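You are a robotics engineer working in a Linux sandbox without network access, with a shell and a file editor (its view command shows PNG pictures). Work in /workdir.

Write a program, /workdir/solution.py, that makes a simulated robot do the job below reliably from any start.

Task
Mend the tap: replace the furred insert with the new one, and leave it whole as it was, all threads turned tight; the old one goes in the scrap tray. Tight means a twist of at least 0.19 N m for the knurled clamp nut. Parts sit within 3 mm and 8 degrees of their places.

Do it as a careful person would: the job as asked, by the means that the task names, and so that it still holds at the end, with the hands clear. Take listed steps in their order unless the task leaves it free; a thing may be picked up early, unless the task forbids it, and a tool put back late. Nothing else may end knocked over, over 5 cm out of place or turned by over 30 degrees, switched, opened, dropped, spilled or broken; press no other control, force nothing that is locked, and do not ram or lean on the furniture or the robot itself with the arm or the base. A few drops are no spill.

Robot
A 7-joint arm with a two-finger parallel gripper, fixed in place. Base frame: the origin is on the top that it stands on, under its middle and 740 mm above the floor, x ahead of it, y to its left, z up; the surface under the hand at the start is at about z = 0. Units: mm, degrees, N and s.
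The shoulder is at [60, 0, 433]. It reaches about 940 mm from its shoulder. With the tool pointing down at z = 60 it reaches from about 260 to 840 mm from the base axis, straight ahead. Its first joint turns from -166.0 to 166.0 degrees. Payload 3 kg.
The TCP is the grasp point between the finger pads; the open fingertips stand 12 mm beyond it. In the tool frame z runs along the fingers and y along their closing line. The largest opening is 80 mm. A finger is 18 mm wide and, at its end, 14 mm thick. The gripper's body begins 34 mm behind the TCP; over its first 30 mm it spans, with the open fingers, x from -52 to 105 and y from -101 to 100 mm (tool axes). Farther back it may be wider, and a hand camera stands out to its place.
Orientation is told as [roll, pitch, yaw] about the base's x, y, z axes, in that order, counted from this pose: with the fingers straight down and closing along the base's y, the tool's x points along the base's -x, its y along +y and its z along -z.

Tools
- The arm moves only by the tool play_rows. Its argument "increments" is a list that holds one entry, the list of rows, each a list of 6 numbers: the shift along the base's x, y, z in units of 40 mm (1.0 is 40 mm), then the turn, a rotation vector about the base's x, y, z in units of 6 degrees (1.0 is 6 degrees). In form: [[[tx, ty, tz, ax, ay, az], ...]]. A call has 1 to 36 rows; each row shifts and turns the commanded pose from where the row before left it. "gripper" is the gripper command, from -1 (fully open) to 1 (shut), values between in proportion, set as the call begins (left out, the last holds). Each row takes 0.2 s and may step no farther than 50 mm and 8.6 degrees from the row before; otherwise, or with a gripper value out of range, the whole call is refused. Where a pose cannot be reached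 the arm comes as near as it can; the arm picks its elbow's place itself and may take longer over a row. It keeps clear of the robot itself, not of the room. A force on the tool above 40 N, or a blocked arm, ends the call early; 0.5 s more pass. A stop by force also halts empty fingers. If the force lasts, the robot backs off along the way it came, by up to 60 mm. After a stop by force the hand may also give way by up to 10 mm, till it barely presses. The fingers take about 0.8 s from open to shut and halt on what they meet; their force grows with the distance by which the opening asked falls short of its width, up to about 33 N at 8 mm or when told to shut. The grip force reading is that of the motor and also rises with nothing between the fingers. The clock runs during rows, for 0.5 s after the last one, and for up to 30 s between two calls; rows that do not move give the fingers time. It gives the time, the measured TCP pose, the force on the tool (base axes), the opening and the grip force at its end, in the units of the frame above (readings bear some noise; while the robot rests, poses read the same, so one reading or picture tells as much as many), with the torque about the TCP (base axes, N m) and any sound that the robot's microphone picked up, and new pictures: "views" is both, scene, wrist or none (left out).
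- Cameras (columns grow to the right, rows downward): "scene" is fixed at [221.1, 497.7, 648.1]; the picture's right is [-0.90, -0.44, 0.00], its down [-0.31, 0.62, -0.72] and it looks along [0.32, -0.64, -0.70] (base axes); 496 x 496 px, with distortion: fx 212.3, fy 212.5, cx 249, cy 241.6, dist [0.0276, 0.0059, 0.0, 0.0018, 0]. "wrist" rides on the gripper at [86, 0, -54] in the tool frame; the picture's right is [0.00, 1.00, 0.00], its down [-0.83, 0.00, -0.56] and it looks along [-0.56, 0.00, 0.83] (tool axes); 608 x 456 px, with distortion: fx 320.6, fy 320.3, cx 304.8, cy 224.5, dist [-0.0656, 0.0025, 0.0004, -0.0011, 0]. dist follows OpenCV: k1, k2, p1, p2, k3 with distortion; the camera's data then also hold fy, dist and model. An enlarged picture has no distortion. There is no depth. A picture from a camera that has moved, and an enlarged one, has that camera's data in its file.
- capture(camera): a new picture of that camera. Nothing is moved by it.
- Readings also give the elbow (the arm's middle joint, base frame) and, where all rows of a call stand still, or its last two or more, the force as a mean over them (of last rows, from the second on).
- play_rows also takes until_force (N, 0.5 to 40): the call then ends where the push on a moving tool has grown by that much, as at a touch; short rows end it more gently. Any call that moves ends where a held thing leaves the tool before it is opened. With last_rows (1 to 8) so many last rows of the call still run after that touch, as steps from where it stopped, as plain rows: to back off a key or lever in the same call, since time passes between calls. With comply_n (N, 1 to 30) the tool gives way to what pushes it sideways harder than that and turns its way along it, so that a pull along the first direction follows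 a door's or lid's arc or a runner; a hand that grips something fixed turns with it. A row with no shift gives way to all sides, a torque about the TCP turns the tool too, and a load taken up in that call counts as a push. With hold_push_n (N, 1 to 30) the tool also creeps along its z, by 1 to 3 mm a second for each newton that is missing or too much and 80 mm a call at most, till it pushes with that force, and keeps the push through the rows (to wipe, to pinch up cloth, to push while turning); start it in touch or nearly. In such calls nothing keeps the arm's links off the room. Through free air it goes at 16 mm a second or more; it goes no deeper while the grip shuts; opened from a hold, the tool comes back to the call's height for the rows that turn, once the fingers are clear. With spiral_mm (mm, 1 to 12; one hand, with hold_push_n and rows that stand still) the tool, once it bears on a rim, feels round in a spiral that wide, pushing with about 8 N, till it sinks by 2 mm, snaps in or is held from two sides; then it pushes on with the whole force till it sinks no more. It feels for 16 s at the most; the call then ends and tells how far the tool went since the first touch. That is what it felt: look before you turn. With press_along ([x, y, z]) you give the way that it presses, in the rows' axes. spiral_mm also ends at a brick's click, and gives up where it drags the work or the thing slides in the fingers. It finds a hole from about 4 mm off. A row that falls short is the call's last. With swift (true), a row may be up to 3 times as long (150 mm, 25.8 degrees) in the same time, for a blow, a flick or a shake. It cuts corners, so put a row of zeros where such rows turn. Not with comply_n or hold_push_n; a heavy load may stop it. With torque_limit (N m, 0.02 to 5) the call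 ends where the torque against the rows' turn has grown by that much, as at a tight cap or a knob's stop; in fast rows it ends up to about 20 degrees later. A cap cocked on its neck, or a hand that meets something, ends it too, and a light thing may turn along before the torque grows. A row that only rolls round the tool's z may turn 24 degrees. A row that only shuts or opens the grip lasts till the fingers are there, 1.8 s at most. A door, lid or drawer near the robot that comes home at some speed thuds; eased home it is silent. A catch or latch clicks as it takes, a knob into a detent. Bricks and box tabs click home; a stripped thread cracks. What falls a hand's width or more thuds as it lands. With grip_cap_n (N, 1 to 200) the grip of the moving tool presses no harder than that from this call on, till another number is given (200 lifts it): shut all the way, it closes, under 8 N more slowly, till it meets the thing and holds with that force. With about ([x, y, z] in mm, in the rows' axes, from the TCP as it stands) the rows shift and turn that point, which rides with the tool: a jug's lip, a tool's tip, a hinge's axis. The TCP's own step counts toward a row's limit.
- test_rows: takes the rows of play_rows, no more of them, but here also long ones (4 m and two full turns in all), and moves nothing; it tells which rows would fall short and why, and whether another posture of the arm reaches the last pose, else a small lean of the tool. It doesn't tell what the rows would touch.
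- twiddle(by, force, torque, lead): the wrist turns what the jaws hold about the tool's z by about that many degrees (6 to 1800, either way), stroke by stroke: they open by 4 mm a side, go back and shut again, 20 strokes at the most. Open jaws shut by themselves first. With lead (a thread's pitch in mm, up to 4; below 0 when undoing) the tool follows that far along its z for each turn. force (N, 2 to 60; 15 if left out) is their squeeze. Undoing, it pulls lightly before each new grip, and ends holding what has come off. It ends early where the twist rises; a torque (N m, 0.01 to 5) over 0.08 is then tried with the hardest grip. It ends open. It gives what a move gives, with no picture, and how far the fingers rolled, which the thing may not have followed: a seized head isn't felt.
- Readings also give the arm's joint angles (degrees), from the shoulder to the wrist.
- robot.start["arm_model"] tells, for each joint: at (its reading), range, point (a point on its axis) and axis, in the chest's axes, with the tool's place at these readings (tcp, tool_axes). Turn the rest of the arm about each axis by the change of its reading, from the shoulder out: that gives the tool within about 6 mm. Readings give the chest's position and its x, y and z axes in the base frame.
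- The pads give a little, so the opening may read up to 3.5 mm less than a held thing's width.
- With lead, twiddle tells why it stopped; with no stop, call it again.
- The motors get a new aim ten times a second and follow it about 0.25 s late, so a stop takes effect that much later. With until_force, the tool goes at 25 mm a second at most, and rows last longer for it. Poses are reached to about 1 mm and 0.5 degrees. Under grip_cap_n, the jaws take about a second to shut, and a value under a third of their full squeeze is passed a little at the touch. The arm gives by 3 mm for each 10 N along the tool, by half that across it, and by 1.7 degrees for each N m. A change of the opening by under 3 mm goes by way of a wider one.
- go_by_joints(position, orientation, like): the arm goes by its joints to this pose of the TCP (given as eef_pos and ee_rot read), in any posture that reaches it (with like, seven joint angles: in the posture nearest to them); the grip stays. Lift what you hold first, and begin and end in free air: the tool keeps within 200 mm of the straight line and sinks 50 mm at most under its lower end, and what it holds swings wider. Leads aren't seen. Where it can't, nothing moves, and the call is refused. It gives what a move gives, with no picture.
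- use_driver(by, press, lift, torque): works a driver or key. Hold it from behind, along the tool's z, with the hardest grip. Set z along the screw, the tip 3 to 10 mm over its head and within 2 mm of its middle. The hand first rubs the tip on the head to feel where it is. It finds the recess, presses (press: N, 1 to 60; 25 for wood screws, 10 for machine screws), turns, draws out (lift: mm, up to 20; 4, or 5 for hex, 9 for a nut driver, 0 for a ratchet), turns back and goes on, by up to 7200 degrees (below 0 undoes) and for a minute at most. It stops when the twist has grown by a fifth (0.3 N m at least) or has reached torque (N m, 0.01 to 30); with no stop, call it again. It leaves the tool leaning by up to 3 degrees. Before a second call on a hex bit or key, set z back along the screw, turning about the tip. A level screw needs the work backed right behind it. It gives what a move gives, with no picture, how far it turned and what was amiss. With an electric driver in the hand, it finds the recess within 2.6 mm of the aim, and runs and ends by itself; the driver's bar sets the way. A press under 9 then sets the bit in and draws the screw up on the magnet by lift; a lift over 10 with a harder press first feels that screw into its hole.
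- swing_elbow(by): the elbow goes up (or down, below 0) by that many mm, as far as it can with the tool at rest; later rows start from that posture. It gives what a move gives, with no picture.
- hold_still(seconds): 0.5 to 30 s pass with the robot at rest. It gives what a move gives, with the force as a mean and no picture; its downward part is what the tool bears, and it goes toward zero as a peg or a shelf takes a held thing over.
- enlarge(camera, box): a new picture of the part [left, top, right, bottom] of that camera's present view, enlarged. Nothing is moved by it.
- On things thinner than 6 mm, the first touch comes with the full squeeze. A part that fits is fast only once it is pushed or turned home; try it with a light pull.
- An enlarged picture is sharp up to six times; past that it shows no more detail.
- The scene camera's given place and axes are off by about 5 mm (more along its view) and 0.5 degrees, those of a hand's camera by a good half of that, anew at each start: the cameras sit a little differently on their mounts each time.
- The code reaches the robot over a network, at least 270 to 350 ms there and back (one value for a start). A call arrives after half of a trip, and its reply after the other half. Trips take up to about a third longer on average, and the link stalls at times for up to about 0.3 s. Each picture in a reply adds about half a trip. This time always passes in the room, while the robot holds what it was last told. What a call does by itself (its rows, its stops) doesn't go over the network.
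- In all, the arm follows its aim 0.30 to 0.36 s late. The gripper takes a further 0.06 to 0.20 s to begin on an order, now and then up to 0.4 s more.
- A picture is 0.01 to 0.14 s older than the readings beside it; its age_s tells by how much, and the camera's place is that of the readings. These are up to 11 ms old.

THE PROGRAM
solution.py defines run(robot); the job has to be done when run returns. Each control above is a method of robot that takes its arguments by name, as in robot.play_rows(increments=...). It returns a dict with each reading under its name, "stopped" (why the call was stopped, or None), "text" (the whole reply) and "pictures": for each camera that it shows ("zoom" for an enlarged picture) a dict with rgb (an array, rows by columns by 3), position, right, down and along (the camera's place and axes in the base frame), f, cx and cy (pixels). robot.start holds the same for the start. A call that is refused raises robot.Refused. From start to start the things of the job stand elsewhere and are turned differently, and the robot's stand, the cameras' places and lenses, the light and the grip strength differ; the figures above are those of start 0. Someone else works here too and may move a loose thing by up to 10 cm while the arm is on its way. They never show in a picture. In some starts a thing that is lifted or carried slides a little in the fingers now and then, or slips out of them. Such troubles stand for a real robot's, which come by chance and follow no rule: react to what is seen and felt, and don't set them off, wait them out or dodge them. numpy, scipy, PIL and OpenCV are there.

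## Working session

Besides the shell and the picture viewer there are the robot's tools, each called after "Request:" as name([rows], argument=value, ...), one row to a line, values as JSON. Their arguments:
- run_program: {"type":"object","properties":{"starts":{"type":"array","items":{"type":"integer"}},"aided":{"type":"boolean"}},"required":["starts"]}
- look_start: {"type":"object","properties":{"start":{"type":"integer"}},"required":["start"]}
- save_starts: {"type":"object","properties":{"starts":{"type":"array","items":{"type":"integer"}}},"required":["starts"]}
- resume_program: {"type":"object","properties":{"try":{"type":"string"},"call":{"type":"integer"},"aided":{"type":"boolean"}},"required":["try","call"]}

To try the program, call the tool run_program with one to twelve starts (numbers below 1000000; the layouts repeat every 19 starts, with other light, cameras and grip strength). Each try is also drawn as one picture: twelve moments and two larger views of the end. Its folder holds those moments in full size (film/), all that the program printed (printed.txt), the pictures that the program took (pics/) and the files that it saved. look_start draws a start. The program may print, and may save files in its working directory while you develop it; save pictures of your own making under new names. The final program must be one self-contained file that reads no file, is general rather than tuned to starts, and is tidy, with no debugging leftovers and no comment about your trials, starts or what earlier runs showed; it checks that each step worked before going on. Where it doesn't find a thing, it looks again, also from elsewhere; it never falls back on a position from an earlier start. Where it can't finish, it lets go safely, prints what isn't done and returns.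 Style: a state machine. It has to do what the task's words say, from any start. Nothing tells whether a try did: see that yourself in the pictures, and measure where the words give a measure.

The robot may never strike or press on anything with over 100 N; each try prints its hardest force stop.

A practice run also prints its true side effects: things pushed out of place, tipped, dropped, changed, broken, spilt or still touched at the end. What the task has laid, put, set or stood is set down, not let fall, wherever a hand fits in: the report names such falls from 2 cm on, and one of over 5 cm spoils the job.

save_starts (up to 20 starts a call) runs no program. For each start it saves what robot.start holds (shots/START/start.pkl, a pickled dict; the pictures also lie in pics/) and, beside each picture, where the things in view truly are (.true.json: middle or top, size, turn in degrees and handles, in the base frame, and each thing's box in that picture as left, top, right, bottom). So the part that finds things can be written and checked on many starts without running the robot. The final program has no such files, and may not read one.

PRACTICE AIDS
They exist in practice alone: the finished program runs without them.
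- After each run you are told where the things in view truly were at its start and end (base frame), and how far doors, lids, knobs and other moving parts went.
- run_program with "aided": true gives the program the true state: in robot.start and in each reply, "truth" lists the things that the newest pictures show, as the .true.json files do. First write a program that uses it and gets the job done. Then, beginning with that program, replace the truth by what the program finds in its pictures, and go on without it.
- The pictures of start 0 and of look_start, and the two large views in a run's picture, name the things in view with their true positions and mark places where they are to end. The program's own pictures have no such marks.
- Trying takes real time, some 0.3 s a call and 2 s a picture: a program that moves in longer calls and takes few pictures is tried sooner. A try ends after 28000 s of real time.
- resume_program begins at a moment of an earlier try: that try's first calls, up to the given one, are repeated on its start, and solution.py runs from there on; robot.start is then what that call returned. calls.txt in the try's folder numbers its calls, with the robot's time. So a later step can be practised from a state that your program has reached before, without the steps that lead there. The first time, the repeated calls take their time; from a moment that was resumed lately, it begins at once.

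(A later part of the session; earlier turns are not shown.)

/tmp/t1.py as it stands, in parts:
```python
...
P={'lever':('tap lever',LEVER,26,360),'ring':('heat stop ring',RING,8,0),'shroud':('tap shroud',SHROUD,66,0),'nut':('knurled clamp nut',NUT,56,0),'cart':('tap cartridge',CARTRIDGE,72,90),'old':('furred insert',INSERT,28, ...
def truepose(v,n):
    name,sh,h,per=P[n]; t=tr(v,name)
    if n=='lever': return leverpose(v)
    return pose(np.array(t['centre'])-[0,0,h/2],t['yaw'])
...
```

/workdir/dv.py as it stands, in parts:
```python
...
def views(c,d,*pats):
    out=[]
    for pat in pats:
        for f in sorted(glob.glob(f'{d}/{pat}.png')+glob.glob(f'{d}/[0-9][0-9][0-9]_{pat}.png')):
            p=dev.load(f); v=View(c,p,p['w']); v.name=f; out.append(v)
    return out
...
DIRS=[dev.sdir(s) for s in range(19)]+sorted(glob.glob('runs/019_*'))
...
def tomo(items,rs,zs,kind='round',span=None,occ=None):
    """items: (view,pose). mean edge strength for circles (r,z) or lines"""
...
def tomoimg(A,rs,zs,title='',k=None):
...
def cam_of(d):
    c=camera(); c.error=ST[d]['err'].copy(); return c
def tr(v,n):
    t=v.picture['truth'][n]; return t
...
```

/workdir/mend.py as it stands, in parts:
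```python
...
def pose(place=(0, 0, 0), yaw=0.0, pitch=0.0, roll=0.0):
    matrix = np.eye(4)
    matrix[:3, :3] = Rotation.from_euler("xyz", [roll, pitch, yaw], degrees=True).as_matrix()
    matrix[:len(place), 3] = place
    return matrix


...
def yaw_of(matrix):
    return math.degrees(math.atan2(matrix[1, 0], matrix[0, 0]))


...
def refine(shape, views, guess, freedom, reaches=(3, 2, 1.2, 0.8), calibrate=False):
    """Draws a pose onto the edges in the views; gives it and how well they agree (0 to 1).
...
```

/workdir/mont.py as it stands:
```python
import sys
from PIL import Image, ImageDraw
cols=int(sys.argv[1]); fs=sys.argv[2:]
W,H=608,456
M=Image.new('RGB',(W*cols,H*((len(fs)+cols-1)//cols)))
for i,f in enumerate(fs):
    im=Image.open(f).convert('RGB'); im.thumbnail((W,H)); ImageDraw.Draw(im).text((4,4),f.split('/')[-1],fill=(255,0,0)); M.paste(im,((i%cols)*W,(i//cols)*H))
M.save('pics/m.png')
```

```bash
cd /workdir; grep -l LOST runs/019_*/log.txt | while read f; do echo $f; grep -B4 -A3 LOST $f | cut -c1-260; done; cat exp/slides.py | head -30; python3 exp/slides.py 'runs/019*' | head -30; ls runs/019_start20 | grep -v "png\|json"; cat runs/019_start23/printed.txt; head -20 runs/019_start23/calls.txt
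```

```text
runs/019_start20/log.txt
124 back t 208.5 p [382.8, -494.3, 150.8] r [-0.1, 0.0, -127.0] F [-0.2, -0.3, -0.6] M [0.0, -0.03, 0.01] w 61.8 j7 64.2  []
125 grip t 210.8 p [382.7, -494.4, 150.7] r [-0.1, 0.0, -126.8] F [0.5, 0.4, 0.8] M [0.03, 0.03, -0.02] w 47.4 j7 64.1  ['mean force: [0.0, 0.1, 0.15]']
126 undo t 214.1 p [382.6, -493.4, 151.3] r [-0.1, 0.2, 113.2] F [3.0, 0.1, 0.0] M [-0.01, -0.14, -0.02] w 47.4 j7 -142.9  []
129 lift t 218.4 p [382.9, -494.0, 189.1] r [0.1, 0.2, 113.1] F [-0.6, 0.4, -2.1] M [-0.02, -0.02, -0.01] w 47.4 j7 -145.2  []
LOST no spot
134 go t 223.1 p [382.8, -493.6, 298.4] r [0.1, 0.2, 113.2] F [0.4, 0.2, -0.1] M [-0.01, -0.05, 0.0] w 79.2 j7 -153.0  []
     T lost pressure ring [ 385. -493.  138.] rel [   2.2    0.6 -160.4] yaw 135.0 tilt 0 [134.0, 142.0]
136 go t 225.4 p [382.9, -493.6, 419.3] r [0.0, 0.2, 113.1] F [-0.1, 0.4, -0.1] M [-0.03, -0.02, 0.02] w 79.2 j7 -160.7  []
runs/019_start21/log.txt
194   fix t 302.9 p [337.1, 76.0, 33.8] r [0.4, 0.6, 76.9] F [7.7, -2.4, 30.7] M [0.14, 0.96, 0.05] w 60.8 j7 -125.4  ['stops so far: 1, the hardest at 41 N']
195   fix t 304.1 p [336.9, 76.4, 33.6] r [1.2, 0.7, 77.0] F [1.2, 1.0, 2.1] M [0.01, 0.07, -0.03] w 63.3 j7 -125.1 STOP ['stops so far: 2, the hardest at 51 N', 'stopped in row 1: the force on the tool passed its limit at 51 N (the readings are from after the
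     T new_at new insert [305.  67.  14.] rel [-31.9  -9.4 -19.6] yaw -116.0 tilt 0 [0.0, 28.0]
197 grip t 306.4 p [337.0, 75.5, 34.4] r [0.7, 0.7, 76.9] F [-0.1, 0.2, 3.9] M [-0.07, 0.01, 0.02] w 0.1 j7 -125.3  ['mean force: [-0.28, 0.23, 2.53]', 'stops so far: 2, the hardest at 51 N']
LOST new
200 go t 310.4 p [338.6, 76.5, 300.7] r [0.5, 0.6, 76.9] F [0.8, 0.0, -0.4] M [0.02, 0.02, 0.0] w 80.0 j7 -108.6  ['stops so far: 2, the hardest at 51 N']
202 go t 312.8 p [338.7, 77.7, 419.6] r [0.5, 0.8, 76.9] F [-0.5, 0.2, 0.3] M [0.0, 0.01, -0.02] w 80.0 j7 -108.8  ['stops so far: 2, the hardest at 51 N']
204 go t 315.1 p [337.8, 76.5, 419.4] r [0.6, 0.8, 105.8] F [1.0, 0.0, -0.2] M [0.02, -0.01, 0.01] w 80.0 j7 -137.1  ['stops so far: 2, the hardest at 51 N']
runs/019_start23/log.txt
144   fix t 233.0 p [418.9, -457.5, 156.4] r [0.1, 0.3, -45.2] F [0.3, 0.4, 0.2] M [-0.02, -0.01, 0.03] w 51.3 j7 -35.5  []
145   fix t 234.3 p [418.9, -457.6, 156.4] r [0.1, 0.3, -45.2] F [-0.8, 0.7, -0.6] M [0.02, -0.03, -0.03] w 51.3 j7 -35.5  []
147 grip t 236.6 p [418.9, -457.6, 156.4] r [0.1, 0.3, -45.2] F [-1.0, -0.4, 0.1] M [0.05, -0.03, -0.02] w 23.5 j7 -35.5  ['mean force: [0.18, 0.11, -0.14]']
150 lift t 240.4 p [418.9, -457.6, 200.6] r [0.1, 0.3, -45.2] F [0.6, -0.1, -0.6] M [0.01, 0.01, -0.01] w 23.5 j7 -32.5  []
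LOST no spot
155 go t 244.9 p [418.9, -458.2, 300.0] r [0.1, 0.1, -45.2] F [-0.3, -0.1, 0.4] M [-0.02, 0.02, 0.01] w 79.9 j7 -26.1  []
157 go t 247.2 p [418.5, -458.3, 420.3] r [0.1, 0.1, -45.3] F [0.0, 0.2, 0.4] M [0.04, -0.01, 0.0] w 79.9 j7 -17.7  []
159 go t 249.8 p [418.9, -458.3, 420.0] r [0.2, 0.3, 38.0] F [0.5, 0.2, -0.4] M [0.0, 0.0, 0.02] w 79.9 j7 -96.2  []
runs/019_start24/log.txt
191   fix t 296.1 p [72.8, 596.8, 58.8] r [-4.1, -0.1, 68.8] F [-0.8, -3.0, 11.9] M [-0.4, -0.76, -0.22] w 62.2 j7 24.9 STOP ['stops so far: 1, the hardest at 40 N', 'stopped in row 1: the force on the tool passed its limit at 40 N (the readings are from after
192   fix t 297.2 p [72.4, 597.2, 58.6] r [-4.3, -0.4, 68.6] F [-0.7, 0.1, 4.1] M [-0.16, -0.29, -0.07] w 62.2 j7 25.5 STOP ['stops so far: 2, the hardest at 40 N', 'stopped in row 1: the force on the tool passed its limit at 40 N (the readings are from after 
193   fix t 298.5 p [72.5, 598.4, 56.5] r [-5.6, -0.2, 68.1] F [-0.1, -0.5, 3.6] M [-0.14, -0.28, -0.02] w 62.2 j7 26.8 STOP ['stops so far: 3, the hardest at 40 N', 'stopped in row 1: the force on the tool passed its limit at 40 N (the readings are from after
195 grip t 301.1 p [73.7, 598.3, 58.5] r [-4.9, -0.2, 68.1] F [-0.2, 0.9, -0.5] M [-0.01, 0.0, 0.01] w 0.0 j7 26.1  ['mean force: [-0.12, -0.04, 0.08]', 'stops so far: 3, the hardest at 40 N']
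LOST new
198 go t 304.7 p [73.3, 598.1, 301.2] r [-4.7, -0.6, 68.2] F [0.0, 0.3, 0.3] M [-0.03, 0.03, 0.0] w 80.1 j7 25.1  ['stops so far: 3, the hardest at 40 N']
200 go t 307.0 p [74.6, 598.2, 419.8] r [-4.7, -0.6, 68.2] F [0.2, 0.5, 0.1] M [0.0, -0.02, -0.05] w 80.1 j7 23.9  ['stops so far: 3, the hardest at 40 N']
202 go t 309.8 p [73.4, 598.0, 421.4] r [-4.9, -0.3, 178.9] F [0.8, -0.4, 0.2] M [-0.01, 0.0, 0.02] w 80.1 j7 -90.3  ['stops so far: 3, the hardest at 40 N']
runs/019_start30/log.txt
148   fix t 248.0 p [143.0, 464.4, 156.5] r [-0.2, -0.3, 45.0] F [-0.2, 0.2, 0.9] M [0.02, -0.02, -0.01] w 51.7 j7 54.7  []
149   fix t 249.3 p [143.0, 464.4, 156.5] r [-0.2, -0.3, 45.0] F [-0.5, 0.4, 1.2] M [-0.02, 0.01, 0.02] w 51.7 j7 54.7  []
151 grip t 252.4 p [143.0, 464.9, 156.4] r [-0.2, -0.4, 45.0] F [0.3, 0.1, -0.3] M [0.04, 0.0, -0.01] w 23.9 j7 54.7  ['mean force: [0.2, 0.19, 0.14]']
154 lift t 256.4 p [143.1, 464.6, 201.3] r [-0.2, -0.3, 45.0] F [0.2, -0.2, -0.1] M [0.01, 0.04, 0.0] w 9.3 j7 48.2  []
LOST cart
157 go t 259.6 p [142.6, 464.8, 298.9] r [0.0, -0.1, 45.0] F [-0.4, 0.1, 0.5] M [-0.02, 0.0, 0.0] w 80.0 j7 34.0  []
159 go t 262.1 p [143.4, 465.0, 420.5] r [0.0, -0.1, 45.0] F [0.4, 1.1, -0.6] M [0.0, -0.02, -0.01] w 80.0 j7 27.1  []
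161 go t 265.1 p [143.0, 464.9, 420.2] r [0.1, 0.0, 170.1] F [0.0, 0.4, 0.5] M [-0.02, 0.04, 0.01] w 80.0 j7 -94.6  []
import json,glob,sys,numpy as np,os
from scipy.spatial.transform import Rotation as Rot
N={'lever':'tap lever','ring':'heat stop ring','shroud':'tap shroud','nut':'knurled clamp nut','cart':'tap cartridge','old':'furred insert','new':'new insert'}
for d in sorted(glob.glob(sys.argv[1])):
    print(d); prev=None
    for f in sorted(glob.glob(d+'/[0-9]*_*.json')):
        b=os.path.basename(f)[4:-5]
        if '_' not in b: continue
        n,tag=b.split('_')
        if n not in N or tag not in('held','lifted','over','in'): continue
        j=json.load(open(f)); t=j['truth'][N[n]]
        R=Rot.from_euler('z',j['rot'][2],degrees=True).as_matrix()
        rel=R.T@(np.array(t['centre'])-j['eef']); y=(t['yaw']-j['rot'][2]+180)%360-180
        cur=(rel,y,t['tilt'],j['w'])
        if tag!='held' and prev is not None and (np.abs(rel-prev[0]).max()>1.6 or abs((y-prev[1]+180)%360-180)>1.6 or abs(t['tilt']-prev[2])>1.5) and not (n=='lever' and abs(abs(t['tilt']-prev[2])-7)<3.1 and abs((y-prev[1]+180)%360-180)<1.6):
            print('  ',os.path.basename(f),'drel',np.round(rel-prev[0],1),'dyaw',round((y-prev[1]+180)%360-180,1),'tilt',prev[2],t['tilt'],'w',prev[3],j['w'],'z',j['eef'][2])
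        prev=cur
runs/019_start20
runs/019_start21
   057_nut_lifted.json drel [-0.5  0.3 -1.8] dyaw 2.2 tilt 0 0 w 47.7 47.1 z 189.2
runs/019_start22
runs/019_start23
runs/019_start24
runs/019_start25
   121_nut_over.json drel [-0.1 -0.1 -1.9] dyaw -3.8 tilt 0 0 w 47.7 47.6 z 242.8
runs/019_start26
   038_ring_over.json drel [-0.6 -0.3 -1. ] dyaw -12.0 tilt 0 0 w 32.2 31.2 z 31.5
   082_old_over.json drel [ 0.7 -0.3  0.2] dyaw -14.2 tilt 0 0 w 33.5 33.5 z 259.1
runs/019_start27
   097_new_in.json drel [ 0.5  0.5 -0.1] dyaw -0.6 tilt 2 0 w 33.7 33.7 z 116.8
   119_nut_lifted.json drel [-0.1 -1.2 -0.7] dyaw 0.1 tilt 0 2 w 48.1 47.8 z 96.4
   145_ring_lifted.json drel [ -0.2  -0.9 -38.3] dyaw 0.0 tilt 0 0 w 32.0 33.9 z 52.2
   147_ring_over.json drel [-146.5  199.  -147.2] dyaw 0.0 tilt 0 0 w 33.9 33.9 z 199.4
   149_ring_in.json drel [-107.6  140.2   34.1] dyaw 0.5 tilt 0 0 w 33.9 33.9 z 165.3
runs/019_start28
runs/019_start29
runs/019_start30
runs/019_start31
   038_ring_over.json drel [-0.3 -0.   0.1] dyaw 18.0 tilt 0 0 w 31.9 31.4 z 26.5
calls.txt
film
log.txt
pics
printed.txt
solution.py
LOST no spot
1 1.3 s play_rows
2 3.4 s play_rows
3 3.7 s capture
4 6.2 s play_rows
5 6.5 s capture
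6 8.9 s play_rows
7 9.2 s capture
8 11.8 s play_rows
9 12.1 s capture
10 15.4 s play_rows
11 15.7 s capture
12 18.3 s play_rows
13 18.6 s capture
14 21.2 s play_rows
15 21.5 s capture
16 24.0 s play_rows
17 24.3 s capture
18 26.6 s play_rows
19 26.9 s capture
20 29.3 s play_rows
```

```bash
cd /workdir; cat > /tmp/t4.py <<'E'
import sys; sys.path.insert(0,'/workdir')
from dv import *
exec(open('/tmp/t1.py').read().split("rng=")[0].split('from dv import *')[1])
rng=np.random.default_rng(0)
# tilt estimates in hand; agreement on the tap
for n in P:
    R=[];A={}
    name,sh,h,per=P[n]
    for d in DIRS[19:]:
        if d.endswith('27'): continue
        c=cam_of(d)
        for v in views(c,d,n+'_overz'):
            T=truepose(v,n); g=pose(T[:3,3],yaw_of(T),tr(v,name)['tilt'] if n=='lever' else 0)@pose((0,0,h))@pose(pitch=rng.uniform(-3,3))@pose((0,0,-h))
            q,a=refine(sh,[v],g,[3,2,2,0,5,5 if per else 0],(3,2,1.2,.8,.6))
            e=inv(pose(T[:3,3],yaw_of(T)))@q
            R.append([*e[:3,3],math.degrees(math.asin(-e[2,0]))-(tr(v,name)['tilt'] if n=='lever' else 0),a])
        for kind in('prez','donez'):
            for v in views(c,d,n+'_'+kind)[:1]:
                T=truepose(v,n)
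                if T[2,3]<50: continue
                q,a=refine(sh,[v],T,[2,2,0,0,0,5 if per else 0],(2,1.2,.8,.6)); A.setdefault(kind,[]).append(round(float(a),2))
    R=np.array(R); print(n,'mean',R.mean(0),'sd',R.std(0)); print('   ',A)
# tray tomography
items=[]
for d in DIRS[19:]:
    if d.endswith('27'): continue
    for v in views(cam_of(d),d,'t?','u?','old_parked','old_over'):
        t=v.picture['truth'].get('scrap tray')
        if t: items.append((v,pose(t['centre'][:2],t['yaw'])))
zs=np.arange(-3,32,.5)
ims=[tomoimg(tomo(items,np.arange(38,62,.5),zs,'x',(-40,40)),np.arange(38,62,.5),zs,'y'),tomoimg(tomo(items,np.arange(48,72,.5),zs,'y',(-30,30)),np.arange(48,72,.5),zs,'x')]
E
time python3 /tmp/t4.py
```

```text
lever mean [ 0.11  0.19 -0.36  0.27  0.73] sd [0.84 0.36 0.32 0.61 0.05]
    {'prez': [0.65, 0.8, 0.82, 0.76, 0.81, 0.64, 0.78, 0.86, 0.72, 0.86, 0.72], 'donez': [0.9, 0.89, 0.86, 0.9, 0.8]}
ring mean [-0.01  0.08 -0.45  0.11  0.87] sd [0.39 0.37 0.29 0.42 0.05]
    {'prez': [0.85, 0.87, 0.85, 0.88, 0.87, 0.88, 0.88, 0.87, 0.84, 0.84, 0.88], 'donez': [0.82, 0.86, 0.83, 0.88, 0.82]}
shroud mean [ 0.07 -0.02  0.06 -0.08  0.95] sd [0.45 0.3  0.26 0.15 0.02]
    {'prez': [0.74, 0.76, 0.77, 0.81, 0.77, 0.79, 0.77, 0.76, 0.78, 0.74, 0.77], 'donez': [0.87, 0.84, 0.79, 0.85, 0.8]}
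nut mean [ 0.12 -0.19  0.03 -0.12  0.87] sd [0.41 0.41 0.3  0.38 0.05]
    {'donez': [0.79, 0.78, 0.77, 0.78, 0.77]}
cart mean [-0.4  -0.25 -0.45  0.1   0.89] sd [1.3  0.35 0.33 1.32 0.1 ]
    {'prez': [0.93, 0.93, 0.93, 0.92, 0.96, 0.92, 0.96, 0.91, 0.94, 0.91], 'donez': [0.91, 0.94, 0.95, 0.95, 0.9]}
old mean [-0.12  0.12 -0.1  -0.13  0.94] sd [0.45 0.29 0.33 0.63 0.05]
    {'prez': [0.88, 0.88, 0.87, 0.88, 0.88, 0.87, 0.87, 0.87]}
new mean [0.32 0.07 0.36 0.57 0.93] sd [0.39 0.45 0.07 0.87 0.04]
    {'donez': [0.87, 0.9, 0.87, 0.92, 0.87]}Traceback (most recent call last):
  File "/tmp/t4.py", line 29, in <module>
    if t: items.append((v,pose(t['centre'][:2],t['yaw'])))
                               ~^^^^^^^^^^
KeyError: 'centre'

real	0m13.892s
user	0m13.134s
sys	0m1.205s
```

```bash
cd /workdir; cat > /tmp/t5.py <<'E'
import sys; sys.path.insert(0,'/workdir')
from dv import *
items=[]
for d in DIRS[19:]:
    if d.endswith('27'): continue
    for v in views(cam_of(d),d,'t?','u?','old_parked','old_over'):
        t=v.picture['truth'].get('scrap tray')
        if t: items.append((v,pose(t.get('centre',t.get('top'))[:2],t['yaw'])))
zs=np.arange(-3,32,.5)
ims=[tomoimg(tomo(items,np.arange(38,62,.5),zs,'x',(-40,40)),np.arange(38,62,.5),zs,'y'),tomoimg(tomo(items,np.arange(48,72,.5),zs,'y',(-30,30)),np.arange(48,72,.5),zs,'x')]
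E
python3 /tmp/t5.py; python3 mont.py 3 runs/019_start{22,25,29}/*old_over.png runs/019_start{22,25,29}/*old_parked.png
```

```text
y [(54.0, 24.0, 0.6), (48.0, 30.0, 0.39), (61.5, 9.0, 0.39), (47.5, 9.0, 0.37), (61.5, -3.0, 0.33), (48.5, 4.0, 0.33), (57.5, 0.0, 0.32), (53.5, -3.0, 0.32), (51.0, 0.0, 0.32)]
x [(65.0, 23.0, 0.67), (58.0, 4.0, 0.37), (56.5, 5.5, 0.37), (64.0, -3.0, 0.35)]
```

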